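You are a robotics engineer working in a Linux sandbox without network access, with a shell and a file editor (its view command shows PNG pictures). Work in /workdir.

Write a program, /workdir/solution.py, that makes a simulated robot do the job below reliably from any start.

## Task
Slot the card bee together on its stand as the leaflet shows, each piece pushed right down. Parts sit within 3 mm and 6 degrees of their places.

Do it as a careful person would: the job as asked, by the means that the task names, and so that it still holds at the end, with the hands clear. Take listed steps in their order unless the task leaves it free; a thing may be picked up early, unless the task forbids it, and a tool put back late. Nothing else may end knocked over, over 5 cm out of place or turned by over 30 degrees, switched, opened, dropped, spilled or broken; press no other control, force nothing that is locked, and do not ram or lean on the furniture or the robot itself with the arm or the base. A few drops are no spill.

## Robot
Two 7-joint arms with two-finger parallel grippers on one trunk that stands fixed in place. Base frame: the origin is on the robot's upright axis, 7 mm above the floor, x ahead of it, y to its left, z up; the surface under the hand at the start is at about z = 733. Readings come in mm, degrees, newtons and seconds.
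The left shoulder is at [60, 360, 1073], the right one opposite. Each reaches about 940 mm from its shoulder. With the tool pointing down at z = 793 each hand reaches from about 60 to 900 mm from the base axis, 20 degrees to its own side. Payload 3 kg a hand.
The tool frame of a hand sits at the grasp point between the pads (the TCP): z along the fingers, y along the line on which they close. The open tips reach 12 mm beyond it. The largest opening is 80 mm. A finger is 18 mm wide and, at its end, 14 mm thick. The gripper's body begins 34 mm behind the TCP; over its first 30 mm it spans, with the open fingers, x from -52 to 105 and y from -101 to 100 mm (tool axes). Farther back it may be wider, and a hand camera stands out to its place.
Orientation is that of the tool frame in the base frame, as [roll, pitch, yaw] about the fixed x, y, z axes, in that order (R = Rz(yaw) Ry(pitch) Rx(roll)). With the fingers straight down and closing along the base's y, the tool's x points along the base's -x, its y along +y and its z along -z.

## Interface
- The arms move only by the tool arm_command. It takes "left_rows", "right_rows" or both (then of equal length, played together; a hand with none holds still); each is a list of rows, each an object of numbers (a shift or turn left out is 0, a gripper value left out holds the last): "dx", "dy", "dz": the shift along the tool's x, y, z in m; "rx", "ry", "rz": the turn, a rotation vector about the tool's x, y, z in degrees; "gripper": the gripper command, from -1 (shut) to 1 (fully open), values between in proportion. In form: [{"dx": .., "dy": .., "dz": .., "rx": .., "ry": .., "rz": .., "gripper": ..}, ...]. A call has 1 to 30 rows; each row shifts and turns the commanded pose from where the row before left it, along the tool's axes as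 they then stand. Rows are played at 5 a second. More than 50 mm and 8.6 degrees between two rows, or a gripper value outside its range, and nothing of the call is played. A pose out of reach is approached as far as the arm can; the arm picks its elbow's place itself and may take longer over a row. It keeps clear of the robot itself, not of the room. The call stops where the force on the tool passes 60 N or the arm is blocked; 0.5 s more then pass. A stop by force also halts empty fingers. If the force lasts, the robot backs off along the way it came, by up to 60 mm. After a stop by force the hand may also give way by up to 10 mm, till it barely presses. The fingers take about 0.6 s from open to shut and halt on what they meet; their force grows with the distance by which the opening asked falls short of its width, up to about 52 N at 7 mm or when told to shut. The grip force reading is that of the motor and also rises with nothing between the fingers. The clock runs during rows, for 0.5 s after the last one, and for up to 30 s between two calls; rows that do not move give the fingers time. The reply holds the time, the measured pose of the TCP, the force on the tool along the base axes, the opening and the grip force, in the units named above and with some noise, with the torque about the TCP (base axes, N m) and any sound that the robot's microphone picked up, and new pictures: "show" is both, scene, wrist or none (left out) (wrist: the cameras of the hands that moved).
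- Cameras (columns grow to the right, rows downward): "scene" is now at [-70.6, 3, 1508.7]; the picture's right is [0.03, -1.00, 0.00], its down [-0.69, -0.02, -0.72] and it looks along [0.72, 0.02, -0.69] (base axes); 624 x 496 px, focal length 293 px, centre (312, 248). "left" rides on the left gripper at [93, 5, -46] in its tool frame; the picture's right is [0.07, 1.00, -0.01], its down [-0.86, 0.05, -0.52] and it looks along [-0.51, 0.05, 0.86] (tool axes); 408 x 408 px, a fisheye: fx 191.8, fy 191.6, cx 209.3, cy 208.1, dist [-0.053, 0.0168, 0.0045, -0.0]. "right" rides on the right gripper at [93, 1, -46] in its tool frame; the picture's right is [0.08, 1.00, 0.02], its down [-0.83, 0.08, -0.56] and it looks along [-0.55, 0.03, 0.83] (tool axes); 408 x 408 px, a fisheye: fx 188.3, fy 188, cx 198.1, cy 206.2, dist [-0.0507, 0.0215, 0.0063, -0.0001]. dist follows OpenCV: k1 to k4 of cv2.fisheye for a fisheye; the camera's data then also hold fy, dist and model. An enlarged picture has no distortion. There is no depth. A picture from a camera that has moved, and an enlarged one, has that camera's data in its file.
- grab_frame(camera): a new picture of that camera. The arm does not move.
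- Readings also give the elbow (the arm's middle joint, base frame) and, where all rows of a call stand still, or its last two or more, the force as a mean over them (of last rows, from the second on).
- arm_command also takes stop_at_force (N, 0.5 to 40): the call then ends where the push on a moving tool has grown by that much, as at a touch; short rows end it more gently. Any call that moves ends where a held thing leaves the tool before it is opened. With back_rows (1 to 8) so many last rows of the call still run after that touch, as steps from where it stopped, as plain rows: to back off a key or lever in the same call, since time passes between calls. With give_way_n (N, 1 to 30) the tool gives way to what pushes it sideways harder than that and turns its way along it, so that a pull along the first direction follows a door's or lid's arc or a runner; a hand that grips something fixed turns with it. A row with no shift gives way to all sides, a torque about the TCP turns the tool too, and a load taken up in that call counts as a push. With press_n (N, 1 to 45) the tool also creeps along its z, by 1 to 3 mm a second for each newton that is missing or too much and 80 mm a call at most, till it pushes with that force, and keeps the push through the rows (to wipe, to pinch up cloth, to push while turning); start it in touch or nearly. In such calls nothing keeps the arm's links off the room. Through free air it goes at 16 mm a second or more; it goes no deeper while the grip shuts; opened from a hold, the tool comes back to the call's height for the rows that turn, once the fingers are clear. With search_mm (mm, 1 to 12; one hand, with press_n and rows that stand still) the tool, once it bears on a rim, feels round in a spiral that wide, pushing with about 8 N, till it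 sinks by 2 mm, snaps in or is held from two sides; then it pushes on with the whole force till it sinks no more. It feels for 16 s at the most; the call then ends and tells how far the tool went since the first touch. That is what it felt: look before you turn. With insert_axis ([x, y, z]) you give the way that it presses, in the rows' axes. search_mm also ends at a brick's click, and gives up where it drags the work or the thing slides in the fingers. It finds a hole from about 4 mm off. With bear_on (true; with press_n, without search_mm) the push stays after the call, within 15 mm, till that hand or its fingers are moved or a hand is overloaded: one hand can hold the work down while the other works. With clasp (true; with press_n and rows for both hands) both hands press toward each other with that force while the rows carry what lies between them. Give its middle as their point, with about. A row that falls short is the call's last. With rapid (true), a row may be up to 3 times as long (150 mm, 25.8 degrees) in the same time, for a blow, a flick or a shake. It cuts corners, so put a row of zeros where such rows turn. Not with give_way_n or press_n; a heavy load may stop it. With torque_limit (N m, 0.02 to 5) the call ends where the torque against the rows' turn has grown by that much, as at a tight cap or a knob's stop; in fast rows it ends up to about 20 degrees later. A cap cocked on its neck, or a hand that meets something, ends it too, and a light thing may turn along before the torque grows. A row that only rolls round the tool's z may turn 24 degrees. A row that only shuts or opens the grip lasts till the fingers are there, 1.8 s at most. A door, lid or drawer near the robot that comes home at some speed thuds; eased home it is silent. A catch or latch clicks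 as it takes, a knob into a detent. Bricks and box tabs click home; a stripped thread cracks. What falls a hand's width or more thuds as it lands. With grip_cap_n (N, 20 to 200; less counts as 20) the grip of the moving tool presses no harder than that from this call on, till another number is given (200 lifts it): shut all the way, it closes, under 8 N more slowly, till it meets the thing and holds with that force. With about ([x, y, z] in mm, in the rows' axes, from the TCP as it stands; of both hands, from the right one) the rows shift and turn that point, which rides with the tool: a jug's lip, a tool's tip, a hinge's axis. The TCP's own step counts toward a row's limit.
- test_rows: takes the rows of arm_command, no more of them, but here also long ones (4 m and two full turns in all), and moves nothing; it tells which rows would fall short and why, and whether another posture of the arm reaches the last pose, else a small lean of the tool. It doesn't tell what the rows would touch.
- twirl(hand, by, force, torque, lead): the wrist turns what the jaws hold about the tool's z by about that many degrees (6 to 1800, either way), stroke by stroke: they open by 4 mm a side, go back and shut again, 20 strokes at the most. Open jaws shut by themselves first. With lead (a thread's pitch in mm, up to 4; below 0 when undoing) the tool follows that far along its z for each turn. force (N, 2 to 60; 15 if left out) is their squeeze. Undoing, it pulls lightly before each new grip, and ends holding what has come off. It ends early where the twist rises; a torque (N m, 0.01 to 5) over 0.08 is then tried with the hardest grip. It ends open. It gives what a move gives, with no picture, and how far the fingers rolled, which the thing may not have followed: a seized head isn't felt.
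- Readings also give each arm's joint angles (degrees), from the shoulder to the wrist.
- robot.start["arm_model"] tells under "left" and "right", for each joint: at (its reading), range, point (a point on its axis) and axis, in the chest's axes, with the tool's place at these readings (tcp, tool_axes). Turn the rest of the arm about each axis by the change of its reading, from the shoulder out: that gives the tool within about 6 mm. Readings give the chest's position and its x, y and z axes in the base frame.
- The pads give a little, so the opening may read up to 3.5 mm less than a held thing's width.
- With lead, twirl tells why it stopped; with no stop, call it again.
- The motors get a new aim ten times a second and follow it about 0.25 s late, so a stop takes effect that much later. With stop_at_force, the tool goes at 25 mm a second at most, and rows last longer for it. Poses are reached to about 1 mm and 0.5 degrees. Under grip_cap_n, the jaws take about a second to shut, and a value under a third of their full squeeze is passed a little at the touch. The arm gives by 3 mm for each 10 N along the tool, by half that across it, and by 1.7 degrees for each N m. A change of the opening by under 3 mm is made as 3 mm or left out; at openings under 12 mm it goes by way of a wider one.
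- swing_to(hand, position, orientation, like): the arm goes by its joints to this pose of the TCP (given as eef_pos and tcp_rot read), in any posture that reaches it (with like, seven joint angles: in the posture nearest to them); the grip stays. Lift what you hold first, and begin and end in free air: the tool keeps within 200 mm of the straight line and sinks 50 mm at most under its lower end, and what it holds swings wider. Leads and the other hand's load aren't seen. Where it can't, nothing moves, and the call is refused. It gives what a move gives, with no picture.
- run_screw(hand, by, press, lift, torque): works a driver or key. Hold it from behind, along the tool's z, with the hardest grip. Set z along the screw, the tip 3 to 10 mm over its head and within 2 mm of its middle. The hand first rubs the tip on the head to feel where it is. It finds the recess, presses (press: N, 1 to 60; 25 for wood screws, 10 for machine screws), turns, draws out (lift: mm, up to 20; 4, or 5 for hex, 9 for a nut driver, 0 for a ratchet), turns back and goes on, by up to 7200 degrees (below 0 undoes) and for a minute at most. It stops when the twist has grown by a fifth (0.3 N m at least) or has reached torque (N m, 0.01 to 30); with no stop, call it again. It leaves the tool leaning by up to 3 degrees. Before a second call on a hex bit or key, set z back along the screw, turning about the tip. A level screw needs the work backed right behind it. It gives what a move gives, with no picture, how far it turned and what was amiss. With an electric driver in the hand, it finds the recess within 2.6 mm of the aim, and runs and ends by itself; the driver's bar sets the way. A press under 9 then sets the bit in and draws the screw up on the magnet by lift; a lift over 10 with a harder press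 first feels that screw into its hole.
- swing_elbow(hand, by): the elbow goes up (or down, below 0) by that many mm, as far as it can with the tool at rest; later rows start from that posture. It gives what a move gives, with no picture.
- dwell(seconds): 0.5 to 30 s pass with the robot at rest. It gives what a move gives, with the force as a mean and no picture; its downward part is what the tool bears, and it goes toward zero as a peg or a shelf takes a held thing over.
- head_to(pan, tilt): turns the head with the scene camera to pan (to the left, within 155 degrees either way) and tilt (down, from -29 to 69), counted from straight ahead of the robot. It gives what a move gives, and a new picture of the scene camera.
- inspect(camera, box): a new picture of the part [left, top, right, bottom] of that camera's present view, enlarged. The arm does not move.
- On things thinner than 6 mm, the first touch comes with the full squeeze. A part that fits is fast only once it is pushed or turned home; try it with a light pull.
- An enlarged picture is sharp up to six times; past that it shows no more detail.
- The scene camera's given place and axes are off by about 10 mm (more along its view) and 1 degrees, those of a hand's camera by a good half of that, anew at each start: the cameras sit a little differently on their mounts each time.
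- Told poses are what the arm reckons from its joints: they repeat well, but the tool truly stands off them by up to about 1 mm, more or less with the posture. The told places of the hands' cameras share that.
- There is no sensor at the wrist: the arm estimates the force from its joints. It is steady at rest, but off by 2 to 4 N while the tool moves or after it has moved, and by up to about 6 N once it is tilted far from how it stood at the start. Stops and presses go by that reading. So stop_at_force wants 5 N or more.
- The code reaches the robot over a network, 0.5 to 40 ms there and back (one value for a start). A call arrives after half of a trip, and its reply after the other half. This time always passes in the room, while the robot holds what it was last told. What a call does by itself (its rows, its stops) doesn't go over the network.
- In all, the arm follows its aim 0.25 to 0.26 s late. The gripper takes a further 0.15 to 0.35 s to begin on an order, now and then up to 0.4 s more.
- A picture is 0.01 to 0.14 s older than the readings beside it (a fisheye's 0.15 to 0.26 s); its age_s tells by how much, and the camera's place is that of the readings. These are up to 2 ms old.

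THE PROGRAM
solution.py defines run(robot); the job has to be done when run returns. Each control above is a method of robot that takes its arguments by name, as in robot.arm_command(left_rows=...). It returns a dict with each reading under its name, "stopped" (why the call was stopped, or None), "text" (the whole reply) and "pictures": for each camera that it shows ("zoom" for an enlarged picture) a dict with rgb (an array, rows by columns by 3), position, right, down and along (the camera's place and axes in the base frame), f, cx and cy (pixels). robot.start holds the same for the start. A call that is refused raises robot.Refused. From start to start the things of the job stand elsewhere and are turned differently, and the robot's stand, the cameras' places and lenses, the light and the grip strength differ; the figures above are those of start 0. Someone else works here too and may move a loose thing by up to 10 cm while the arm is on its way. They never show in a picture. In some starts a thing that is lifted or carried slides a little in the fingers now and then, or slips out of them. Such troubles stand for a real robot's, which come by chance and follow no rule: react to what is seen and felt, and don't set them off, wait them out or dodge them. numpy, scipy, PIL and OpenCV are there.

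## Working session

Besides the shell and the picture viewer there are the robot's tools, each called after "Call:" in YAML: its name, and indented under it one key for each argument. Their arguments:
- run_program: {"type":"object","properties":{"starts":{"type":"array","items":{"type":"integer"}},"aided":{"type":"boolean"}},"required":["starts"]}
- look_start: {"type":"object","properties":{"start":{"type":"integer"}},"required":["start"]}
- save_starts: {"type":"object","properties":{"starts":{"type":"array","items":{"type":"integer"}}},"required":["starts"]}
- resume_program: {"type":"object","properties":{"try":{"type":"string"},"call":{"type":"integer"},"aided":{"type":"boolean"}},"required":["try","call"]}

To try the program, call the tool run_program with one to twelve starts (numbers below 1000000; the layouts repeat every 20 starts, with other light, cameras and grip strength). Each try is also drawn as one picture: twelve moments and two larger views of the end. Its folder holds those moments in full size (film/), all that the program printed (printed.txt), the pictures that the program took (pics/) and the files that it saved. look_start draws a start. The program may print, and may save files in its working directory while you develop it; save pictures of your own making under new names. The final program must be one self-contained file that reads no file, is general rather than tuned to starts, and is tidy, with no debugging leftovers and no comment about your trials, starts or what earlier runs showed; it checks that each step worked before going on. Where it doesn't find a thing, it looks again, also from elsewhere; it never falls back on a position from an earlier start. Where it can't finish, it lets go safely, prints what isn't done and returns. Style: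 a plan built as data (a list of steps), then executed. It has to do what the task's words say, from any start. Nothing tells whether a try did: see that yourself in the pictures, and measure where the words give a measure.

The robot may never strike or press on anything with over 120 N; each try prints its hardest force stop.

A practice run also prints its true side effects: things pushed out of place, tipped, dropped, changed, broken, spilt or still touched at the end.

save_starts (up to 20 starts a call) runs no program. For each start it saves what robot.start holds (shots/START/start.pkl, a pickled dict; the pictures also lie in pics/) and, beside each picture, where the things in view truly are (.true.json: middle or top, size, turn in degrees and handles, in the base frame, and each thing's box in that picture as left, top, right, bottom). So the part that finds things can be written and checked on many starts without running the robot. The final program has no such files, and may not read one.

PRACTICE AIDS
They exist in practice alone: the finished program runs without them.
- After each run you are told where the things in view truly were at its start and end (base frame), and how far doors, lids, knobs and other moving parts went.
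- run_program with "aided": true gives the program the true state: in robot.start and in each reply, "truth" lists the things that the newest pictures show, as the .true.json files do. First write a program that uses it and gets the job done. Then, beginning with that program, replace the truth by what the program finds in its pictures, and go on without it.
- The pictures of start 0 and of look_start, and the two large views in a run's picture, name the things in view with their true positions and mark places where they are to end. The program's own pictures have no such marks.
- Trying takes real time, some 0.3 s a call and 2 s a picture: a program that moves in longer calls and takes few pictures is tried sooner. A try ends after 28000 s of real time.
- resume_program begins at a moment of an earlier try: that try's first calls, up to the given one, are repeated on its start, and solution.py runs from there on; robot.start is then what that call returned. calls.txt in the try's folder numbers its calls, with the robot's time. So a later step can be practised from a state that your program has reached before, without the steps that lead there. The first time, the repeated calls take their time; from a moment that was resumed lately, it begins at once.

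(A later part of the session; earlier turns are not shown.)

```bash
cd /workdir && cat src/e_handling.py
```

```text
# ---------------------------------------------------------------------------- handling the pieces

# Where the finger tips go on each kind of piece: to hold it, beside its middle line and above the end
# of its slot; to slide it when it lies, on a spot of its face and so far apart.
Grip = namedtuple("Grip", "beside above spot spread")
GRIPS = {BODY: Grip((-12,), 10, (-12, 0, -10), 70), LARGE_DISC: Grip((0,), 28.5, (0, 0, -4), 42),
         YELLOW_DISC: Grip((-15, 15), 18, (0, 0, -7), 36), SMALL_DISC: Grip((-14, 14), 13, (0, 0, -8), 24),
         FEELERS: Grip((-17, 17), 31, (0, 0, 12), 12), WING: Grip((0,), 50, (0, 0, 30), 26)}
PICK_OPENING, RELEASE_OPENING, WIDE_OPENING = 12.0, 7.5, 24.0
SKEW = 20.0


class Handler(Workshop):
    """Gets a piece into the fingers, however it stands or lies, and carries it."""

    def holding(self):
        return 0.8 < self.arm.opening < 4.4

    @property
    def bay(self):
        """The working arm's free place on the table: the left corner, or for the right arm the middle."""
        along = -150 if self.arm.side > 0 else self.slab.inside((400, 100, 0))[1]
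        return self.slab.outside((140 if self.arm.side > 0 else 90, along, 0))

    # -- a piece that stands

    def holds_on(self, piece, leans=(0, -25, 25, -50, 50)):
        """The ways to hold a piece for slotting it in, as tool poses in its frame."""
        grip = GRIPS[piece.shape]
        return [shift(*np.multiply((x, 0, grip.above), self.size.value)) @ turn("y", lean) @ pointing_down(TIP * UP, flip)
                for x in grip.beside for lean in leans for flip in (0, 180)]

    def merit_of(self, piece, pose, opening):
        """How well the hand gets to this pose at the piece; minus infinity if it does not."""
        if hand_tilt(pose) > 55 or not self.arm.reaches(pose):
            return -np.inf
        room = self.hand_clearance([pose @ shift(z=-back) for back in (0, 12, 30, 60)], opening, self.others(piece)).min()
        if room < 0:
            return -np.inf
        return (min(room, 3) - hand_tilt(pose) / 6 - abs(self.arm.wrist_turn(pose)) / 200
                - self.arm.distance_to(pose[:3, 3]) / 100)

    def best_hold(self, piece, seats):
        """The hold that suits both where the piece stands and one of the seats, or None."""
        if piece.upper_normal[2] > 0.5:
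            return None
        options = []
        for hold in self.holds_on(piece):
            merit = self.merit_of(piece, piece.pose @ hold, PICK_OPENING - 2)
            if merit > -np.inf:
                options.append((merit + max(self.merit_of(piece, seat @ hold, RELEASE_OPENING) for seat in seats), hold))
        merit, hold = max(options, key=lambda option: option[0], default=(-np.inf, None))
        return hold if merit > -np.inf else None

    def look_aslant(self, piece, pose):
        """A view of the piece's face from beside and above a tool pose at it."""
        sides = [shift(z=100) @ pose @ shift(y=side) for side in (-90, 90)]
        aside = min(sides, key=lambda side: self.arm.distance_to(side[:3, 3]) - 5 * side[2, 3])
        if norm((self.arm.tool.pose - pose)[:2, 3]) < 30:
            self.arm.go(shift(z=100) @ pose, aside)
        else:
            self.travel(self.arm, aside)
        return self.look(self.arm, piece.middle, 110)

    def take(self, piece, hold, opening=PICK_OPENING):
        """Grips a standing piece by its faces, well centred so that nothing is jolted."""
        arm, name = self.arm, piece.shape.name
        arm.grip(opening)
        views = [self.look_aslant(piece, piece.pose @ hold)]
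        before = piece.pose  # DEBUG
        base = next(base for base in (self.rack, self.stand, piece) if piece.rides_on(base))
        self.fit(self.riders(base), views, {base: 2.5 * ON_TABLE}, 8, 400)
        self.fit([piece], views, {piece: (1, 1, 0.5, 2, 1, 2)}, 5, 400)
        if self.belief(piece, views) < 0.6:
            DEBUG('take0', name, step_between(before, piece.pose), self.belief(piece, views), views=views)
            raise Trouble(f"the {name} is not where it was")
        arm.go(piece.pose @ hold @ shift(z=-70), piece.pose @ hold @ shift(z=-34), pace=25)
        arm.settle(piece.pose @ hold @ shift(z=-32), (1, 0.6, 3))
        views.append(self.look(arm, piece.middle + 10 * UP, 55))
        middle = piece.pose  # DEBUG
        self.fit(self.riders(base), views, {base: 1.5 * ON_TABLE, views[0].stance: 2 * ARM_ERROR,
                                            self.table: (0, 0, 0.5, 0, 0, 0)}, 5, 400)
        self.fit([piece], views, {piece: (0.5, 1, 0.5, 1, 0.5, 1.5), views[0].stance: ARM_ERROR}, 4, 600)
        DEBUG('take', name, step_between(before, middle), step_between(middle, piece.pose), views[0].stance.place, [round(self.belief(piece, [v]), 2) for v in views], round(hand_tilt(piece.pose @ hold)), views=views)
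        if self.belief(piece, views[1:]) < 0.6:
            raise Trouble(f"the {name} is not where it was")
        if not arm.move(piece.pose @ hold @ shift(z=-26), piece.pose @ hold, pace=5, stop_at_force=8):
            raise Trouble(f"the fingers met something at the {name}")
        arm.settle(piece.pose @ hold, (1.0, 0.25, 1.0))
        self.close_on(piece)

    def close_on(self, piece):
        arm, opening = self.arm, self.arm.opening
        piece.put(piece.pose, arm.tool)
        arm.grip(0, grip_cap_n=60)
        if arm.opening > CARD + 1.4:  # a piece that is gripped askew needs room to swing
            arm.move(shift(z=12) @ arm.tool.pose, pace=3)
        if not self.holding():
            DEBUG('grip', arm.opening)
            arm.grip(opening)
            self.lose(piece)
            raise Trouble(f"the {piece.shape.name} is not alone between the fingers")
        normal = piece.local[:3, 1]
        piece.local = turn_onto(normal, (0, np.sign(normal[1]), 0)) @ piece.local
        piece.local[1, 3] = 0

    def carry(self, piece, end):
        """Takes the held piece to the tool pose `end`: clear of everything, low and over bare table where it can."""
        arm = self.arm
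        start = shift(z=22) @ arm.tool.pose
        places = [start[:3, 3]]
        for heading in hand_heading(start) + np.arange(0, 360, 45):
            line = start[:3, 3] + np.outer(np.arange(10, 400, 10), towards(heading))
            places.append(line[np.argmax(self.off_work(line) > 45)])
        places += [self.rack.outside((BOARD.high + 50) * (x, y, 0)) for x in (-1, 1) for y in (-1, 1)]
        beside = [self.stand.outside(towards(heading) * (195, 125, 0)) for heading in range(0, 360, 45)]
        lifts = [shift(*place[:2] - start[:2, 3], lift) @ start for place in places for lift in (0, 25, 50, 85)]
        turned = [shift(*place[:2] - end[:2, 3], height - end[2, 3]) @ end for place in places[1:] + beside
                  for height in (start[2, 3], start[2, 3] + 85, end[2, 3])]

        def toll(spots):
            return (1 + (spots[..., 2] - self.table.place[2]) / 50 + 9 * (self.inland(spots) < 90)
                    + 8 * (self.off_work(spots) < 25))

        way = self.way_through(lifts + turned + [end], moved(np.linalg.inv(arm.tool.pose), piece.skin[::2]),
                               self.others(piece) + [self.slab] + self.helper.parts[:3], toll,
                               lambda distance: np.minimum(1.5 + distance / 20, 7))
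        DEBUG('route', way and [(pose[:3, 3] - self.table.place).round().tolist() for pose in way])
        if way is None:
            high = self.table.place[2] + 260
            way = [start, *(shift(z=high - pose[2, 3]) @ pose for pose in (start, end)), end]
        arm.go(start, pace=6)
        arm.go(*way[1:], pace=22, twist=6)

    # -- a piece that lies

    def drag(self, part, way, opening, depth=1.8, pace=4.0):
        """Sets the finger tips on a part, aims `depth` below the touch, and slides it along the way."""
        arm = self.arm
        arm.grip(opening)
        self.travel(arm, way[0] @ shift(z=-100))
        arm.go(shift(z=12) @ way[0], pace=15)
        if arm.move(shift(z=-10) @ way[0], pace=1.2, stop_at_force=6):
            raise Trouble(f"the fingers do not feel the {part.shape.name}")
        start = arm.tool.pose
        arm.play(arm.rows_through(way[0], [shift(z=-depth) @ pose for pose in way], pace, pace / 2), stop_at_force=35)
        DEBUG('drag', part.shape.name, step_between(way[0], start), step_between(way[-1], arm.tool.pose), arm.force)
        swing = about(start[:3, 3], turn("z", hand_heading(arm.tool.pose) - hand_heading(start)))
        part.put(shift(*(arm.tool.pose - start)[:2, 3]) @ swing @ part.pose, self.table)
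        arm.move(shift(z=depth + 3) @ arm.tool.pose, pace=1.5)
        arm.go(arm.tool.pose @ shift(z=-100), pace=20)

    def presses_on(self, piece):
        """Tool poses with room for the hand and the finger tips on a lying piece, the most central first."""
        faces = piece.shape.faces
        inner = (faces.normals @ piece.pose[2, :3] > 0) & (piece.shape.solids[0].flat_distance(faces.points) < -4)
        spots = piece.outside(faces.points[inner])
        spots = spots[np.argsort(norm(spots - piece.middle))][::len(spots) // 30 + 1]
        for spot in spots:
            poses = [pressing(spot, heading, lean) for heading in range(0, 360, 30) for lean in (15, -15, 40)]
            poses = [pose for pose in poses if self.arm.reaches(pose)]
            if poses:
                room = self.hand_clearance(poses, 2 * CARD, self.others(piece))
                merits = room - [hand_tilt(pose) / 10 + abs(self.arm.wrist_turn(pose)) / 100 for pose in poses]
                yield from (poses[index] for index in np.argsort(-merits)[:2] if room[index] > 1)

    def slide_clear(self, piece):
        """Slides a piece that lies on or against something straight towards the bare table."""
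        options = []
        lengths = np.arange(6, 200, 6)
        for press in itertools.islice(self.presses_on(piece), 0, 12, 3):
            load = moved(np.linalg.inv(press), piece.skin[::3])
            for heading in range(0, 360, 15):
                poses = [shift(*length * towards(heading)) @ press for length in lengths]
                free = np.cumprod(self.is_clear(poses, load, self.others(piece), -2.5))
                out = np.minimum(self.off_work(swept([press] + poses, load)), 15).mean(axis=1)
                gains = (out[1:] - out[0] - lengths / 50) * free
                options.append((gains.max(), press, poses[np.argmax(gains)]))
        gain, *way = max(options, key=lambda option: option[0], default=[0])
        DEBUG('slide clear', gain, way and way[1][:3, 3] - way[0][:3, 3])
        if gain > 1:
            self.drag(piece, way, 2 * CARD, depth=2.5)
        return gain > 1

    def slide_to_bay(self, piece):
        """Slides a piece that lies flat on the table to the arm's free place."""
        lanes = [self.slab.outside((x, y, 0)) for x in (70, 130, 200) for y in range(-1250, -200, 170)]
        lanes += [self.rack.outside((BOARD.high + 60) * (x, y, 0)) for x in (-1, 1) for y in (-1, 1)]
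        for press in itertools.islice(self.presses_on(piece), 8):
            def taken(place, heading):
                swing = about(piece.middle, turn("z", heading - hand_heading(press)))
                return shift(*(place - piece.middle)[:2]) @ swing @ press

            stops = [shift(*length * towards(way)) @ press for way in range(0, 360, 30) for length in (80, 170)]
            stops += [taken(place, heading) for place in lanes for heading in (135, 180, 225)]
            way = self.way_through([press, *stops, taken(self.bay, 180)], moved(np.linalg.inv(press), piece.skin[::2]),
                                   self.others(piece),
                                   lambda spots: 1 + 2 * (self.inland(spots) < 90) + 50 * (self.inland(spots) < 45),
                                   lambda distance: np.clip(distance / 20 - 9, -2.5, 6))
            if way:
                DEBUG('slide', hand_heading(press), [(pose[:3, 3] - self.table.place).round().tolist() for pose in way])
                self.drag(piece, way, 2 * CARD)
                return True
        return False

    def sight_lying(self, piece):
        """Measures a piece that lies on the table under the hand."""
        self.arm.go(pointing_down(piece.middle + 115 * UP, hand_heading(self.arm.tool.pose)))
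        view = self.look(self.arm, piece.middle, piece.shape.radius + 45)
        before = piece.pose  # DEBUG
        if self.try_poses(piece, [view], [piece.pose], 4 * IN_PLANE) < 0.85:
            self.find(piece, [view], scatter(piece.pose, (40, 0, 40, 0, 180, 0), 10000), 4 * IN_PLANE)
            self.find_turn(piece, [view], 2 * IN_PLANE)
        DEBUG('lying', step_between(before, piece.pose), self.belief(piece, [view]), views=[view], extra=[self.slab])
        if self.belief(piece, [view]) < 0.6:
            raise Trouble(f"the {piece.shape.name} did not slide along")
        return view

    def steer(self, piece, aim, inwards):
        """Slides a lying piece towards a pose. It only turns while it slides, so the way may bulge `inwards`."""
        grip = GRIPS[piece.shape]
        start, end = (moved(pose, np.multiply(grip.spot, self.size.value)) + CARD / 2 * UP for pose in (piece.pose, aim))
        heading = heading_of(piece.pose[:, 2])
        swing = np.clip(wrapped(heading_of(aim[:, 2]) - heading), -90, 90)
        bulge = np.sqrt(max(0, (0.6 * swing) ** 2 - (norm(end - start) / 2) ** 2))
        spots = start, (start + end) / 2 + bulge * inwards, end
        ways = [[pressing(spot, heading + flip + index * swing / 2, 12) for index, spot in enumerate(spots)]
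                for flip in (0, 180)]
        self.drag(piece, min(ways, key=lambda way: abs(self.arm.wrist_turn(way[1]))), grip.spread, 1.8 + abs(swing) / 75)

    def brink_grip(self, piece):
        """The level tool pose for taking a piece at the front or the left edge, and that edge."""
        margin = max(piece.shape.high[0], -piece.shape.low[0]) + 35
        options = []
        for inward, along, heading in (((1, 0, 0), (0, -1, 0), -SKEW), ((0, -1, 0), (1, 0, 0), SKEW - 90)):
            spot = np.multiply(along, margin) + CARD / 2 * UP
            pose = self.slab.pose @ pointing_down(spot, heading - 90) @ turn("x", 90) @ shift(z=-TIP - 6.5)
            edge = (np.multiply(along, margin - 25), np.multiply(along, margin + 110)), inward
            options.append((abs(self.arm.distance_to(pose[:3, 3]) - 400), pose, edge))
        for _, pose, edge in sorted(options, key=lambda option: option[0]):
            if self.arm.could_follow([one @ shift(z=-45) for one in self.raising(pose, 70)[::-1]] + [pose]):
                return np.linalg.inv(self.slab.pose) @ pose, edge
        raise Trouble("the table's edge is out of reach")

    @staticmethod
    def raising(pose, length):
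        """Tool poses that raise a lying piece like a lid, about a line `length` ahead of the level hand."""
        ahead, hinge = pose[:3, 2], moved(pose, (0, 0, length))
        axis = unit(np.cross(UP, ahead))
        return [shift(*(60 * ahead + 10 * UP) * angle / 90) @ about(hinge, poses_from([0, 0, 0, *angle * axis])) @ pose
                for angle in range(0, 91, 18)]

    def take_at_brink(self, piece):
        """Slides a lying piece till its top juts over the table's edge, and takes it there by its faces."""
        arm = self.arm
        self.sight_lying(piece)
        level, (ends, inward) = self.brink_grip(piece)
        view = self.look_from(arm, self.slab.outside(np.mean(ends, axis=0)), 180 if inward[1] else 90, 280, 150)
        before = self.slab.pose  # DEBUG
        self.find_table_edge(view, ends, inward, np.arange(-40, 40, 1.0), np.arange(-2, 2.1, 0.5))
        self.fit([self.slab], [view], {self.slab: 2 * ON_TABLE}, 5)
        DEBUG('edge', inward, step_between(before, self.slab.pose), views=[view], extra=[self.slab])
        holds = [hold for hold in self.holds_on(piece, [0]) if (piece.pose @ hold)[2, 1] * level[2, 1] > 0]
        hold = max(holds, key=lambda hold: self.inland(moved(self.slab.pose @ level @ np.linalg.inv(hold), piece.shape.middle)))
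        for _ in range(8):
            goal = self.slab.pose @ level
            miss = step_between(goal, piece.pose @ hold)
            DEBUG('miss', miss)
            if (np.abs(miss) < (8, 2, 2.5, 3, 6, 3)).all():
                break
            aim = (goal @ shift(z=45) if abs(miss[4]) > 15 or norm(miss[:3]) > 70 else goal) @ np.linalg.inv(hold)
            self.steer(piece, aim, goal[:3, 2])
            self.fit([self.slab], [self.sight_lying(piece)], {self.slab: ON_TABLE}, 3)
        else:
            raise Trouble(f"the {piece.shape.name} could not be slid to the edge")
        pose = shift(z=1) @ piece.pose @ hold
        arc = self.raising(pose, hold[2, 3] - piece.shape.low[2] * self.size.value)
        arm.grip(WIDE_OPENING)
        self.travel(arm, arc[-1] @ shift(z=-45))
        arm.go(*(one @ shift(z=-45) for one in arc[::-1]), twist=6)
        arm.settle(pose @ shift(z=-40), (1, 1, 2))
        arm.move(pose, pace=5, stop_at_force=10)
        self.close_on(piece)
        arm.go(*(shift(z=4) @ one for one in arc), pace=12, twist=6)
        arm.raise_elbow()

    # -- a piece that leans or is lodged

    def pinches_on(self, piece):
        """Ways to pinch whatever part of a piece is uppermost, as tool poses."""
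        normal, skin = piece.upper_normal, piece.skin
        level = unit(np.cross(normal, UP))
        plane = np.eye(4)
        plane[:3] = np.c_[level, normal, np.cross(level, normal), piece.middle]
        slant = 90 - angle_between(normal, UP)
        for lean, across in itertools.product((0, -25, 25), (0, -10, 10, -20, 20, -40, 40)):
            lane = plane @ turn("y", lean) @ shift(x=across)
            points = moved(np.linalg.inv(lane), skin)
            top = points[np.abs(points[:, 0]) < 3, 2].max(initial=-999)
            if (piece.distance(moved(lane, [(x, 0, top - 7) for x in (-3, 0, 3)])) < 0).sum() >= 2:
                for mismatch, flip in itertools.product({min(slant, limit) for limit in (0, 12, 25)}, (0, 180)):
                    yield lane @ shift(z=top - 6) @ turn("x", -mismatch) @ pointing_down((TIP - 7) * UP, flip)

    def fish_out(self, piece):
        """Pinches a piece that cannot be used as it stands, and lays it on the bare table."""
        options = [(self.merit_of(piece, pose, 18) - norm((pose[:3, 3] - piece.middle)[:2]) / 30
                    - 20 * abs(pose[:3, 2] @ piece.upper_normal), pose) for pose in self.pinches_on(piece)]
        merit, pose = max(options, key=lambda option: option[0], default=(-np.inf, None))
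        if merit == -np.inf:
            return False
        self.take(piece, np.linalg.inv(piece.pose) @ pose, 18)
        self.lay_down(piece)
        return True

    def lay_down(self, piece):
        """Lays the held piece on the arm's free place, tipping it away from the edges."""
        arm = self.arm
        pose = pointing_down(self.bay, 225) @ turn("x", -25)
        lowest = moved(pose @ piece.local, piece.shape.skin * self.size.value)[:, 2].min()
        pose = shift(z=max(self.table.place[2] - lowest + 2, 25)) @ pose
        self.carry(piece, shift(z=20) @ pose)
        arm.move(pose, pace=4, stop_at_force=8)
        arm.grip(70)
        self.lose(piece)
        arm.rise(60, pace=15)

    def retrieve(self, piece):
        """Brings a piece that cannot be taken as it is one stage nearer to the arm's free place."""
        if piece.skin[:, 2].max() < self.table.place[2] + 2 * CARD:
            return self.slide_to_bay(piece) or self.slide_clear(piece)
        return self.fish_out(piece) or (piece.upper_normal[2] > 0.6 and self.slide_clear(piece))

    def retrieve_by_helper(self, piece):
        self.park(self.arm)
        self.helper, self.arm = self.arms
        try:
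            return self.retrieve(piece)
        finally:
            self.arm, self.helper = self.arms

    def fetch(self, piece, seats):
        """Gets the piece into the fingers so that it can be put into one of the seats."""
        for _ in range(5):
            if piece not in self.things:
                raise Trouble(f"the {piece.shape.name} was not found")
            hold = self.best_hold(piece, seats)
            if hold is not None:
                return self.take(piece, hold)
            self.park(self.helper)
            if not (self.retrieve(piece) or self.retrieve_by_helper(piece)):
                break
            if piece in self.things and norm(piece.middle - self.bay) < 60:
                return self.take_at_brink(piece)
            self.take_stock()
        raise Trouble(f"there is no room for the fingers at the {piece.shape.name}")
```

```bash
cd /workdir && cat src/f_job.py; cat dev/harness.py dev/mk.sh dev/x_inject.py dev/bench_make.py dev/replay.py dev/lg.sh
```

```text
# ---------------------------------------------------------------------------- building the bee

# A place in the bee: the kind of piece, the kind it is slotted onto, and where and how turned it sits there.
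Joint = namedtuple("Joint", "shape host x z heading")
BEE_HEADING = -65.0
BEE_OUTLINE = np.array([(-103, 0, 0), (99, 0, 0), *itertools.product((-75, 0, 70), (-45, 45), [0])])


class Builder(Handler):
    """The steps of the job."""

    def __init__(self, robot):
        super().__init__(robot)
        self.rack_drawn = np.zeros(3)
        self.site = None
        self.vantage = Frame()
        self.mounted = {}

    # -- setting out the work

    def best_layout(self):
        """How far to slide the rack, and a site for the stand, so that all is in reach and has room."""
        outline = BEE_OUTLINE * self.size.value
        sites = self.table.pose @ table_poses(range(320, 760, 10), range(-400, 200, 10), [BEE_HEADING])
        outlines = swept(sites, outline)
        usable = ((self.arm.distance_to(outlines[:, 2:]).max(axis=1) < REACH)
                  & (self.off_rack(outlines + self.rack_drawn).min(axis=1) > 15))
        sites, outlines = sites[usable], outlines[usable]
        holders = self.rack.outside([(x, y + 10, 0) for _, x, y, *_ in STOCK])
        options = []
        for slide in itertools.product(range(0, -200, -20), range(0, 440, 20), [0]):
            if self.arm.distance_to(holders + slide).max() < REACH:
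                gaps = self.off_rack(outlines - slide).min(axis=1)
                costs = (np.maximum(0, 260 - self.inland(sites[:, :3, 3])) + np.maximum(0, 130 - gaps) + 999 * (gaps < 85)
                         + 999 * (sites[:, 1, 3] > self.rack.place[1] + slide[1] - 250)
                         + (80 + 0.15 * norm(slide)) * any(slide)
                         + 3 * max(0, self.arm.distance_to(holders + slide).max() - REACH + 15))
                options.append((costs.min(), slide, np.argmin(costs)))
        cost, slide, index = min(options, default=(999, 0, 0))
        if cost >= 999:
            raise Trouble("there is no room to build")
        return np.array(slide), sites[index]

    def slide_rack(self, slide, pace):
        """Slides the rack by the free strip along its front."""
        stock, home = self.riders(self.rack)[1:], self.rack.place

        def merit(way):
            return all(map(self.arm.reaches, way)), min(*self.hand_clearance(way[:1], 76, stock),
                                                        *self.hand_clearance(way[1:], 76, self.others(self.rack)))

        presses = [pressing(self.rack.outside((x, -114, 8)), heading_of(-self.rack.pose[:, 1]), lean)
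                   for x in (52, 7, -38) for lean in (-10, -15, -20)]
        self.drag(self.rack, max(([press, shift(*slide) @ press] for press in presses), key=merit), 76, 5.5, pace)
        self.rack_drawn += self.rack.place - home
        self.park(self.arm)
        home = self.rack.place
        self.refind(self.rack)
        self.rack_drawn += self.rack.place - home

    def make_room(self):
        """Slides the rack if its pieces are out of reach or leave no good site for the stand."""
        self.park(self.helper)
        for _ in range(3):
            slide, self.site = self.best_layout()
            if not slide.any():
                return
            self.slide_rack(slide, pace=2)
        raise Trouble("the rack does not slide")

    def return_rack(self):
        for _ in range(3):
            if norm(self.rack_drawn) < 25:
                return
            self.park(self.helper)
            self.slide_rack(-self.rack_drawn * (1 - 10 / norm(self.rack_drawn)), pace=5)
        raise Trouble("the rack does not slide")

    def set_stand(self):
        """Carries the stand by its block to the site."""
        arm, site = self.helper, self.site
        if self.stand.pose[:3, 0] @ site[:3, 0] < 0:
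            self.stand.local = self.stand.local @ turn("z", 180)
        holds = [pointing_down((0, 0, 32 * self.size.value - 1), side) for side in (0, 180)]
        hold = min(holds, key=lambda hold: max(abs(arm.wrist_turn(pose @ hold)) for pose in (self.stand.pose, site)))
        self.park(self.arm)
        arm.grip(55)
        self.travel(arm, shift(z=70) @ self.stand.pose @ hold)
        view = self.look(arm, self.stand.middle, 75)
        self.fit([self.stand], [view], {self.stand: 2 * ON_TABLE, view.stance: ARM_ERROR}, 6)
        if self.belief(self.stand, [view]) < SEEN:
            raise Trouble("the stand is not where it was")
        if not arm.move(self.stand.pose @ hold, pace=5, stop_at_force=10):
            raise Trouble("the fingers met something above the stand")
        arm.grip(0)
        if not 20 < arm.opening < 34:
            raise Trouble("the stand's block is not between the fingers")
        halfway = poses_along(self.stand.pose, site, norm(site[:3, 3] - self.stand.place) / 2 + 1, 360)[0]
        detour = max(0, 100 - self.off_rack(np.linspace(self.stand.place, site[:3, 3], 9)[2:]).min()) * self.rack.pose[:3, 0]
        carried = (arm.move(shift(z=4) @ arm.tool.pose, pace=2)
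                   and arm.move(*(shift(z=4) @ pose @ hold for pose in (shift(*2 * detour) @ halfway, site)), pace=20, twist=5))
        arm.move(shift(z=(site @ hold)[2, 3] - arm.tool.place[2]) @ arm.tool.pose, pace=2, stop_at_force=10)
        stood = arm.tool.pose @ np.linalg.inv(hold)
        self.stand.local = shift(*stood[:2, 3]) @ turn("z", heading_of(stood[:, 0]))
        arm.grip(80)
        if not carried:
            raise Trouble("the stand did not get to its site")
        self.post_helper()

    def post_helper(self):
        """Puts the right hand where its camera sees the faces of all the bee's pieces."""
        aim = self.stand.place + 75 * UP
        post = self.lookout(self.helper, aim, heading_of(self.stand.pose[:, 0]) - 45, 420, 0.55, -25)
        if np.abs(step_between(self.helper.tool.pose, post)).max() > 40:
            self.helper.grip(80)
            self.travel(self.helper, post)
            self.vantage = Frame()
            view = self.watch(self.stand.place + 45 * UP)
            self.fit(self.riders(self.stand), [view], {self.vantage: 3 * ARM_ERROR, self.stand: ON_TABLE}, 10, 600)
            DEBUG('post', self.vantage.place, self.belief(self.stand, [view]), views=[view])
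            if self.belief(self.stand, [view]) < SEEN:
                raise Trouble("the stand is not where it was")

    def watch(self, target):
        view = self.look(self.helper, target, 95)
        view.stance = self.vantage
        return view

    # -- slotting a piece in

    def host_of(self, joint):
        return next(part for part in (self.stand, *self.mounted.values()) if part.shape is joint.host)

    def seats_of(self, joint):
        """Where the joint's piece belongs; all but the body are the same either way round."""
        seat = self.host_of(joint).pose @ shift(*np.multiply((joint.x, 0, joint.z), self.size.value))
        return [seat @ turn("z", joint.heading + flip) for flip in ((0,) if joint.shape is BODY else (0, 180))]

    def seat_of(self, joint, piece):
        return max(self.seats_of(joint), key=lambda seat: seat[:3, 0] @ piece.pose[:3, 0])

    def misfit(self, joint, piece):
        return step_between(self.seat_of(joint, piece), piece.pose)

    def lead_of(self, joint):
        """How far above its seat the piece begins to enter."""
        skin = joint.host.skin
        mouth = skin[norm(skin[:, :2] - (joint.x, 0)) < 7, 2].max()
        return (mouth - joint.z - joint.shape.low[2]) * self.size.value

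    def is_in_slot(self, joint, piece):
        miss = self.misfit(joint, piece)
        return piece in self.things and norm(miss[:2]) < 10 and abs(miss[2]) < self.lead_of(joint) - 5 and norm(miss[3:]) < 25

    def is_seated(self, joint):
        miss = self.misfit(joint, self.mounted[joint])
        return norm(miss[:2]) < 2 and miss[2] < 1.3 and norm(miss[3:]) < 3.5

    def sight_joint(self, joint, piece):
        """Measures the held piece against its slot, with the cameras of both hands."""
        host = self.host_of(joint)
        mouth = self.seat_of(joint, piece)[:3, 3] + (self.lead_of(joint) + piece.shape.low[2] * self.size.value) * UP
        views = [self.watch(mouth), self.look(self.arm, mouth, 75)]
        bee = [part for part in self.things if host.rides_on(part)]
        b = [self.stand.pose, piece.local, host.local, self.vantage.place]  # DEBUG
        self.fit(self.riders(self.stand), views, {self.stand: 2 * ON_TABLE, self.vantage: ARM_ERROR}, 7, 400)
        if self.try_poses(piece, views[:1], [piece.pose], 4 * IN_PLANE) < SURE:
            self.find(piece, views[:1], scatter(piece.pose, 20 * IN_PLANE, 5000), 3 * IN_PLANE)
        self.fit(bee + [piece], views, {**{part: PLAY for part in bee}, self.stand: (1, 1, 0.3, 0, 0, 0.5),
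                                        piece: (1, 0.2, 1, 0.4, 1, 0.4), self.vantage: ARM_ERROR}, 2.5, 100)
        DEBUG('sight', step_between(b[0], self.stand.pose), step_between(b[1], piece.local), step_between(b[2], host.local), self.vantage.place - b[3], [round(self.belief(p, [v]), 2) for p in (host, piece) for v in views], views=views)
        for part in (host, piece):
            if self.belief(part, views) < 0.6:
                raise Trouble(f"the {part.shape.name} is not where it should be")

    def above_seat(self, joint, piece, height):
        return self.seat_of(joint, piece) @ shift(z=height) @ np.linalg.inv(piece.local)

    def bring(self, joint, piece):
        """Carries the held piece to above its slot, clear of what is built so far."""
        top = max(thing.skin[:, 2].max() for thing in self.riders(self.stand))
        seats = self.seats_of(joint)
        tools = [seat @ np.linalg.inv(piece.local) for seat in seats]
        tool = max(tools, key=lambda tool: (self.arm.reaches(tool), self.merit_of(piece, tool, CARD) > -np.inf,
                                            min(norm(wrist_of(tool) - wrist_of(self.helper.tool.pose)), 240), -tool[0, 0]))
        self.carry(piece, shift(z=top + 22 - seats[0][2, 3] - piece.shape.low[2] * self.size.value) @ tool)

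    def slot_in(self, joint, piece):
        """Lowers the held piece into its slot."""
        arm, lead = self.arm, self.lead_of(joint)
        self.sight_joint(joint, piece)
        arm.go(self.above_seat(joint, piece, self.misfit(joint, piece)[2]), pace=8, twist=4)
        for _ in range(4):
            arm.move(self.above_seat(joint, piece, lead + 4), pace=5, stop_at_force=8)
            self.check_grip(piece)
            self.sight_joint(joint, piece)
            arm.settle(self.above_seat(joint, piece, lead + 2))
            if arm.move(self.above_seat(joint, piece, lead - 10), pace=2, stop_at_force=7):
                return
            self.check_grip(piece)
        raise Trouble(f"the {piece.shape.name} does not go into its slot")

    def check_grip(self, piece):
        if not self.holding():
            raise Trouble(f"the {piece.shape.name} slipped out of the fingers")

    def push_home(self, joint, piece):
        """Pushes the held piece right down in its slot and lets go of it."""
        arm = self.arm
        arm.move(self.above_seat(joint, piece, 2.5), pace=4, twist=2, stop_at_force=9)
        if self.misfit(joint, piece)[2] < 5:
            arm.settle(self.above_seat(joint, piece, 1.5), (0.4, 0.3, 1.0))
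        free = arm.move(self.above_seat(joint, piece, -1.2), pace=1.5, stop_at_force=8)
        DEBUG('home', free, self.misfit(joint, piece), arm.force, arm.opening)
        self.check_grip(piece)
        piece.put(piece.pose, self.host_of(joint))
        self.mounted[joint] = piece
        arm.grip(RELEASE_OPENING)
        arm.go(arm.tool.pose @ shift(z=-26), pace=4)

    def sight_bee(self, views, pieces):
        bee = self.riders(self.stand)
        stances = {view.stance: ARM_ERROR for view in views[:-1]}
        self.fit(bee, views, {self.stand: 1.5 * ON_TABLE, **stances}, 5, 200)
        for piece in pieces:
            self.fit([piece], views, {piece: (1, 1, 2, 2, 2, 4)}, 6, 400)
        self.fit(bee, views, {**{part: PLAY for part in bee}, self.stand: (1, 1, 0.3, 0, 0, 0.5), **stances}, 2, 1)

    def true_up(self, joint):
        """Looks whether the piece sits right down and square, and sets it right if not."""
        piece = self.mounted[joint]
        for _ in range(4):
            pose = min((piece.pose @ hold for hold in self.holds_on(piece, [0])),
                       key=lambda pose: (not self.arm.reaches(pose), pose[0, 0]))
            own = self.look_aslant(piece, pose)
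            views = [self.watch(piece.middle), own]
            self.sight_bee(views, [piece])
            DEBUG('seated', self.misfit(joint, piece), [round(self.belief(p, views), 2) for p in self.riders(self.stand)], views=views)
            if self.belief(piece, views) < 0.6:
                self.lose(piece)
                raise Trouble(f"the {piece.shape.name} is not in its place")
            if self.is_seated(joint):
                return
            hold = self.best_hold(piece, [self.seat_of(joint, piece)])
            if hold is None:
                break
            self.take(piece, hold)
            self.push_home(joint, piece)
        raise Trouble(f"the {piece.shape.name} does not sit true")

    def piece_for(self, joint):
        """The piece to use: the one in hand, one that has fallen on or by the bee, else the handiest."""
        spare = [piece for piece in self.pieces if piece.shape is joint.shape and piece not in self.mounted.values()]
        return max(spare, key=lambda piece: (
            piece is self.held, piece in self.things, self.is_in_slot(joint, piece), self.off_bee(piece.middle) < 0,
            self.best_hold(piece, self.seats_of(joint)) is not None))

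    def mount(self, joint):
        piece = self.mounted.get(joint) or self.piece_for(joint)
        self.post_helper()
        if piece is not self.held and self.is_in_slot(joint, piece):
            piece.put(piece.pose, self.host_of(joint))
            self.mounted[joint] = piece
        else:
            if piece is not self.held:
                self.fetch(piece, self.seats_of(joint))
                self.post_helper()
            self.bring(joint, piece)
            self.slot_in(joint, piece)
            self.push_home(joint, piece)
        self.true_up(joint)

    def inspect_bee(self):
        """Looks the whole bee over from three sides and sets right what has shifted."""
        self.post_helper()
        for _ in range(3):
            aim = self.mounted[PLAN[3].joint].middle + 15 * UP
            views = [self.look_from(self.arm, aim, heading, 260, 125) for heading in (95, 165)]
            views.insert(0, self.watch(aim))
            self.sight_bee(views, [piece for piece in self.mounted.values() if self.riders(piece) == [piece]])
            for joint, piece in self.mounted.items():
                DEBUG('  bee', piece.shape.name, self.misfit(joint, piece), round(self.belief(piece, views), 2))
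            DEBUG('inspected', views=views)
            if min(self.belief(piece, views) for piece in self.mounted.values()) < 0.55:
                raise Trouble("a piece of the bee is not in its place")
            crooked = [joint for joint in self.mounted if not self.is_seated(joint)]
            if not crooked:
                return
            for joint in crooked:
                self.true_up(joint)
        raise Trouble("the bee does not sit true")

    # -- after a mishap

    def lose(self, piece):
        for rider in self.riders(piece):
            super().lose(rider)
        self.mounted = {joint: piece for joint, piece in self.mounted.items() if piece in self.things}

    def back_off(self):
        """Frees both hands from the work; a piece that is still held stays in the fingers."""
        self.arm.play([{}])
        self.helper.grip(80)
        for piece in self.pieces:
            if piece.parent is self.helper.tool or (piece is self.held and not self.holding()):
                self.lose(piece)
        for arm in (self.helper, self.arm):
            if arm.tool.place[2] < self.table.place[2] + 200:
                way = -arm.tool.pose[:3, 2] + (UP if self.held else 0)
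                arm.move(shift(*45 * unit(way)) @ arm.tool.pose, pace=6)
            if arm is self.helper:
                self.park(arm)

    def recover(self):
        self.back_off()
        self.take_stock()

    def clear_hands(self):
        self.back_off()
        if self.held:
            self.lay_down(self.held)
        self.park_both()


Step = namedtuple("Step", "title action joint", defaults=[None])
PLAN = [
    Step("find the things", Builder.survey),
    Step("bring the rack within reach", Builder.make_room),
    Step("set out the stand", Builder.set_stand),
    Step("body into the stand", Builder.mount, Joint(BODY, STAND, 12, 75, 0)),
    Step("large disc onto the middle", Builder.mount, Joint(LARGE_DISC, BODY, 0, 0, 90)),
    Step("front yellow disc", Builder.mount, Joint(YELLOW_DISC, BODY, -24, 0, 90)),
    Step("rear yellow disc", Builder.mount, Joint(YELLOW_DISC, BODY, 24, 0, 90)),
    Step("front small disc", Builder.mount, Joint(SMALL_DISC, BODY, -48, 0, 90)),
    Step("rear small disc", Builder.mount, Joint(SMALL_DISC, BODY, 48, 0, 90)),
    Step("feelers onto the head", Builder.mount, Joint(FEELERS, BODY, -88, 12, 90)),
    Step("check what the wings will cover", Builder.inspect_bee),
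    Step("far wing", Builder.mount, Joint(WING, LARGE_DISC, 17, 22, 90)),
    Step("near wing", Builder.mount, Joint(WING, LARGE_DISC, -17, 22, 90)),
    Step("slide the rack back", Builder.return_rack),
    Step("check the whole bee", Builder.inspect_bee),
    Step("hands clear", Builder.clear_hands),
]
TRIES = 8


def run(robot):
    execute(Builder(robot), set())


def execute(builder, done):
    robot, failures, troubled = builder.robot, Counter(), False

    def open_steps():
        return [step for step in PLAN if step not in done or (step.joint and step.joint not in builder.mounted)]

    while open_steps() and max(failures.values(), default=0) < TRIES:
        step = open_steps()[0]
        try:
            STEP(builder, step.title, done, troubled)
            if troubled and done:
                builder.recover()
            else:
                step.action(builder, *filter(None, [step.joint]))
                done.add(step)
            troubled = False
        except (Trouble, robot.Refused) as trouble:
            print(f"{step.title}: {trouble}")
            DEBUG('TROUBLE', trouble)
            failures[step] += 1
            troubled = True
    if open_steps():
        print("Not done:", "; ".join(step.title for step in open_steps()[:-1]))
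        try:
            builder.clear_hands()
        except (Trouble, robot.Refused) as trouble:
            print("The hands could not be cleared:", trouble)


# ======================= dev harness
import pickle, time, traceback, os, copy
np.set_printoptions(precision=1, suppress=True, linewidth=200, legacy='1.25')
class G: log=None; b=None; n=0; calls=0; truth={}; t0=time.time(); clock=0
def _draw(view, things, sc):
    im=cv2.resize(view.lens['rgb'],None,fx=sc,fy=sc,interpolation=cv2.INTER_CUBIC)
    for p in things:
        m=match_edges(p,view,things+view.hands,0)
        ok=((np.abs(m.offsets)<np.maximum(1.3,.4*norm(m.gains))[:,None])*m.strengths).max(axis=1,initial=0)>0.2
        for (u,v),o in zip((view.pixels(m.points)+.5)*sc-.5,ok):
            cv2.circle(im,(int(u*16),int(v*16)),8,(0,255,255) if o else (255,0,255),-1,cv2.LINE_AA,4)
    return im
def DEBUG(*a, views=None, extra=()):
    if G.log is None: G.log=open('log.txt','w')
    if views:
        G.n+=1; a+=(f'[d{G.n:03d}]',)
        cv2.imwrite(f'd{G.n:03d}.jpg',np.hstack([_draw(v,G.b.with_things(list(extra)),700/v.extent[1])[:700] for v in views])[...,::-1])
    print(f'{G.calls}|{time.time()-G.t0:.0f}s',*a,file=G.log,flush=True)
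def STEP(b,title,done,troubled):
    G.b=b; DEBUG('=====',title,'(recover)'*troubled); b.done_=[PLAN.index(x) for x in done]; SAVE(b)
def LOAD(robot,path):
    b=Builder.__new__(Builder); b.__dict__.update(_U(open(path,'rb')).load()); G.b=b
    for a in b.arms: a.play([{}])
    return b,{PLAN[i] for i in b.done_}
class _P(pickle.Pickler):
    def persistent_id(s,o):
        if isinstance(o,Spy): return 'robot'
        if isinstance(o,(Shape,type)):
            for k,v in globals().items():
                if v is o and k!='Rotation': return k
class _U(pickle.Unpickler):
    def persistent_load(s,k): return G.robot if k=='robot' else PLAN[k][-1] if isinstance(k,int) else globals()[k]
def SAVE(b):
    d={k:v for k,v in b.__dict__.items() if k!='first_view'}
    _P(open(f'state{G.calls}.pkl','wb')).dump(d)
class Spy:
    def __init__(s,r): s.r=r; s.start=r.start; s.Refused=r.Refused
    def __getattr__(s,n):
        def f(**k):
            try: r=getattr(s.r,n)(**k)
            except s.Refused as e: DEBUG('REFUSED',n,e); raise
            finally: G.calls+=1
            x=[l for l in r['text'].split('\n') if not l.startswith(('right','left','chest','head','clock')) and 'of its own' not in l and 'stops so far' not in l and l.strip()[-1:]!='N']
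            if (r.get('stopped') or 'heard' in r['text'] or 'short by' in r['text']) and n!='test_rows':
                h='left' if 'left_rows' in k or k.get('hand')=='left' else 'right'
                DEBUG('  !',n,{a:b for a,b in k.items() if 'rows' not in a},' '.join(x)[:170],r.get(h+'_eef_pos'),r.get(h+'_ft_force'),r.get(h+'_grip_width'))
            return r
        return f
_run=run
def run(robot):
    G.robot=Spy(robot); G.t0=time.time(); pickle.dump(robot.start,open('start.pkl','wb'))
    try: (MAIN if 'MAIN' in globals() else _run)(G.robot)
    except Exception: print(traceback.format_exc()[-700:]); DEBUG(traceback.format_exc())
    if G.b:
        SAVE(G.b); DEBUG('END k',round(G.b.size.value,3),'z',G.b.table.place[2].round(1),'slab',G.b.slab.place,heading_of(G.b.slab.pose[:,0]).round(1),'cpu',round(time.process_time()))
#!/bin/sh
# dev build: sources + harness + optional test main
cd /workdir && cat src/?_*.py dev/harness.py $@ > solution.py && python -c "import solution"
HAZARD=1/110
def MAIN(robot):
    rnd=np.random.default_rng(int(abs(sum(robot.start['left_eef_pos']))*10)+SEED)
    play=Arm.play
    def faulty(s,rows,**o):
        b=G.b
        if b and s.name=='left' and b.held and 'dx' in rows[0] and getattr(b.held,'drops',0)<1:
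            hit=np.flatnonzero(rnd.random(min(len(rows),27))<HAZARD*(3 if len(rows)>12 and not o else 1))
            if len(hit):
                k=hit[0]; b.held.drops=1
                play(s,rows[:k]+[dict(rows[k],gripper=-0.7)]+rows[k+1:k+3]); play(s,[{'gripper':-1}])
                DEBUG('INJECT',b.held.shape.name,s.tool.place-b.table.place,'rack',b.off_rack(s.tool.place).round(),'bee',b.off_bee(s.tool.place).round(),s.opening)
                return False
        return play(s,rows,**o)
    Arm.play=faulty
    _run(robot)
SEED=0
"""collect the close views of every seek in the given runs"""
import sys,re; sys.path.insert(0,'/workdir/dev')
from replay import *
def cases(run):
    L=open(f'/workdir/runs/{run}/log.txt').read()
    states=sorted(int(re.findall(r'state(\d+)',f)[0]) for f in glob.glob(f'/workdir/runs/{run}/state*.pkl'))
    for m in re.finditer(r'^(\d+)\|\d+s seek (.*?) \[(.*?)\] \[(.*?)\] \[(.*?)\] (\S+) \[(d\d+)\]',L,re.M):
        call=int(m[1]); yield run,call,m[2],np.array(m[3].split(),float),np.array(m[4].split(),float),float(m[6]),m[7],min(s for s in states if s>=call),max(s for s in states if s<call)
def setup(run,call,name,place,got,belief,d,nxt,prev):
    b0,_=state(run,prev); b,f=state(run,nxt); f.seek(call+1); n=len(f.files); f.seek(0); files=f.files[len(f.files)-n-3:len(f.files)-n]
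    cand=[p for p in b.pieces if p.shape.name==name and p not in b.mounted.values()] or [p for p in b.pieces if p.shape.name==name]
    piece=min(cand,key=lambda p:norm(p.middle-got) if p in b.things else 40)
    if piece in b.things: b.lose(piece)
    piece.put(b0.pieces[b.pieces.index(piece)].pose,b.table)
    arm=min(b.arms,key=lambda a:a.distance_to(place)); views=[]
    spots=(b.table.pose@table_poses(range(250,850,10),range(-600,800,10),[0]))[:,:3,3]
    for k,fn in enumerate(files):
        pic=f.pic(fn); hands=hand_parts(camera_pose(pic)@np.linalg.inv(arm.camera_in_tool),80)[:2] if k else [p for a in b.arms for p in a.parts]
        views.append(View(pic,b.cameras[arm if k else None],hands,b.things,spots[b.inland(spots)>10]))
    b.fit(b.things,views,{v.stance:2*ARM_ERROR for v in views},5)
    return b,piece,views
def one(c):
    b,piece,views=setup(*c); t=time.process_time()
    belief=b.pin_down(piece,views,c[3])
    return f"{c[0][:3]}/{c[0][9:]} {c[6]} {c[2][:7]:7s} was {c[5]:.2f} now {belief:.2f} {piece.middle.round()} {piece.upper_normal.round(1)} {time.process_time()-t:.0f}s"
if __name__=='__main__':
    from multiprocessing import Pool
    C=[c for a in sys.argv[1:] for c in cases(a.split(':')[0]) if ':' not in a or c[6][1:].lstrip('0') in a.split(':')[1].split(',')]
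    for o in Pool(2).imap(one,C): print(o,flush=True)
"""offline: kinematic fake robot that hands out a run's zoom pictures in order"""
import sys, glob, json, pickle, os
sys.path.insert(0,'/workdir')
import solution as S
from solution import *
class Fake:
    class Refused(Exception): pass
    def __init__(s, run, first=0, arms=None):
        n=int(run.split('start')[1].split('_')[0]); s.dir=f'/workdir/runs/{run}/pics'
        f=f'/workdir/shots/{n}/start.pkl'
        s.start=pickle.load(open(f if os.path.exists(f) else f'/workdir/runs/{run}/start.pkl','rb'))
        s.r={k:v for k,v in s.start.items() if k!='pictures'}
        s.T={h:shift(*s.r[h+'_eef_pos'])@turn('xyz',s.r[h+'_tcp_rot']) for h in ('left','right')}
        s.seek(first)
    def seek(s,first):
        n=sum('inspect' in l for l in open(s.dir+'/../calls.txt').readlines()[:max(first-1,0)])
        s.files=sorted(glob.glob(s.dir+'/*_zoom.png'),key=lambda f:int(os.path.basename(f).split('_')[0]))[n:]
    def pic(s,f):
        d=json.load(open(f[:-3]+'json')); d['rgb']=cv2.imread(f)[...,::-1].copy(); return d
    def reply(s,**k):
        for h,T in s.T.items():
            s.r[h+'_eef_pos']=T[:3,3].tolist(); s.r[h+'_tcp_rot']=Rotation.from_matrix(T[:3,:3]).as_euler('xyz',degrees=True).tolist()
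        return dict(s.r,stopped=None,text='',**k)
    def arm_command(s,**k):
        for h in s.T:
            for r in k.get(h+'_rows',[]):
                s.T[h]=s.T[h]@poses_from([r.get(a,0)*m for a,m in zip(('dx','dy','dz','rx','ry','rz'),(1000,1000,1000,1,1,1))])
                if 'gripper' in r: s.r[h+'_grip_width']=max(2.5,(r['gripper']+1)*40)
        return s.reply()
    def test_rows(s,**k): return s.reply()
    def head_to(s,**k): return s.reply(pictures={'scene':s.pic(sorted(glob.glob(s.dir+'/*_scene.png'))[1])})
    def inspect(s,**k): return s.reply(pictures={'zoom':s.pic(s.files.pop(0))})
def state(run,call):
    f=Fake(run,call+1); S.G.robot=S.Spy(f); S.G.calls=call
    class U(S._U):
        def find_class(s,m,n):
            return getattr(S,n) if hasattr(S,n) and not m.startswith(('numpy','itertools','builtins')) else super().find_class(m,n)
    b=Builder.__new__(Builder); b.__dict__.update(Builder(S.G.robot).__dict__); b.__dict__.update(U(open(f'/workdir/runs/{run}/state{call}.pkl','rb')).load()); S.G.b=b
    for a in b.arms: f.T[a.name]=a.tool.pose; f.r[a.name+'_grip_width']=a.opening; f.r[a.name+'_elbow']=a.elbow
    return b,f
os.makedirs('/workdir/tmp',exist_ok=True); os.chdir('/workdir/tmp'); S.G.log=sys.stdout
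#!/bin/sh
# brief log: lg.sh RUN [from-call] [to-call]
grep -vE "sight \[|seated|home |take |  bee |route|changed by|odds|=====.*[^)]$| post " /workdir/runs/$1/log.txt | awk -F'|' -v a=${2:-0} -v b=${3:-99999} '$1>=a && $1<=b' | sed 's/; the commanded pose[^[]*/ /; s/stops so far: [0-9]*, the hardest at//; s/  */ /g; s/\.0,/,/g' | cut -c1-180
```

```bash
cd /workdir && export OMP_NUM_THREADS=1 && cp -r src dev/src_020 && dev/mk.sh && grep -c "" solution.py && for r in runs/012* runs/013* runs/015*; do echo == $r; grep -E "left the|leaves|slipped" $r/log.txt | cut -c1-220 | head -5; done
```

```text
2042
== runs/012_start20
== runs/012_start21
== runs/012_start22
== runs/012_start24
== runs/012_start26
== runs/012_start29
== runs/012_start32
== runs/012_start37
== runs/013_start29
== runs/013_start37
== runs/015_start13
== runs/015_start2
== runs/015_start29
69|119s   ! arm_command {} stopped in row 1 (left hand): the held thing left the tool; the commanded pose is now the measured one [439.7, -230.1, 861.8] [0.4, -1.3, 0.5] 0.0
430|715s   ! arm_command {} stopped in row 17 (left hand): the held thing left the tool; the commanded pose is now the measured one [517.5, 263.2, 851.9] [0.1, 0.2, 1.1] 0.0
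== runs/015_start4
232|464s   ! arm_command {} stopped in row 4 (left hand): the held thing left the tool; the commanded pose is now the measured one [608.8, 256.6, 816.4] [0.5, -0.5, -0.5] 0.0
373|678s   ! arm_command {} stopped in row 9 (left hand): the held thing left the tool; the commanded pose is now the measured one [677.4, 339.2, 843.7] [1.2, -2.3, 1.7] 0.0
483|892s   ! arm_command {} stops so far: 1, the hardest at 60 N stopped in row 8 (left hand): the held thing left the tool; the commanded pose is now the measured one [496.0, 308.8, 851.1] [-0.6, -1.5, -0.2] 0.0
567|1060s   ! arm_command {} stops so far: 3, the hardest at 60 N stopped in row 29 (left hand): the held thing left the tool; the commanded pose is now the measured one [552.6, -74.4, 916.7] [-0.9, -0.6, 0.5] 0.0
```

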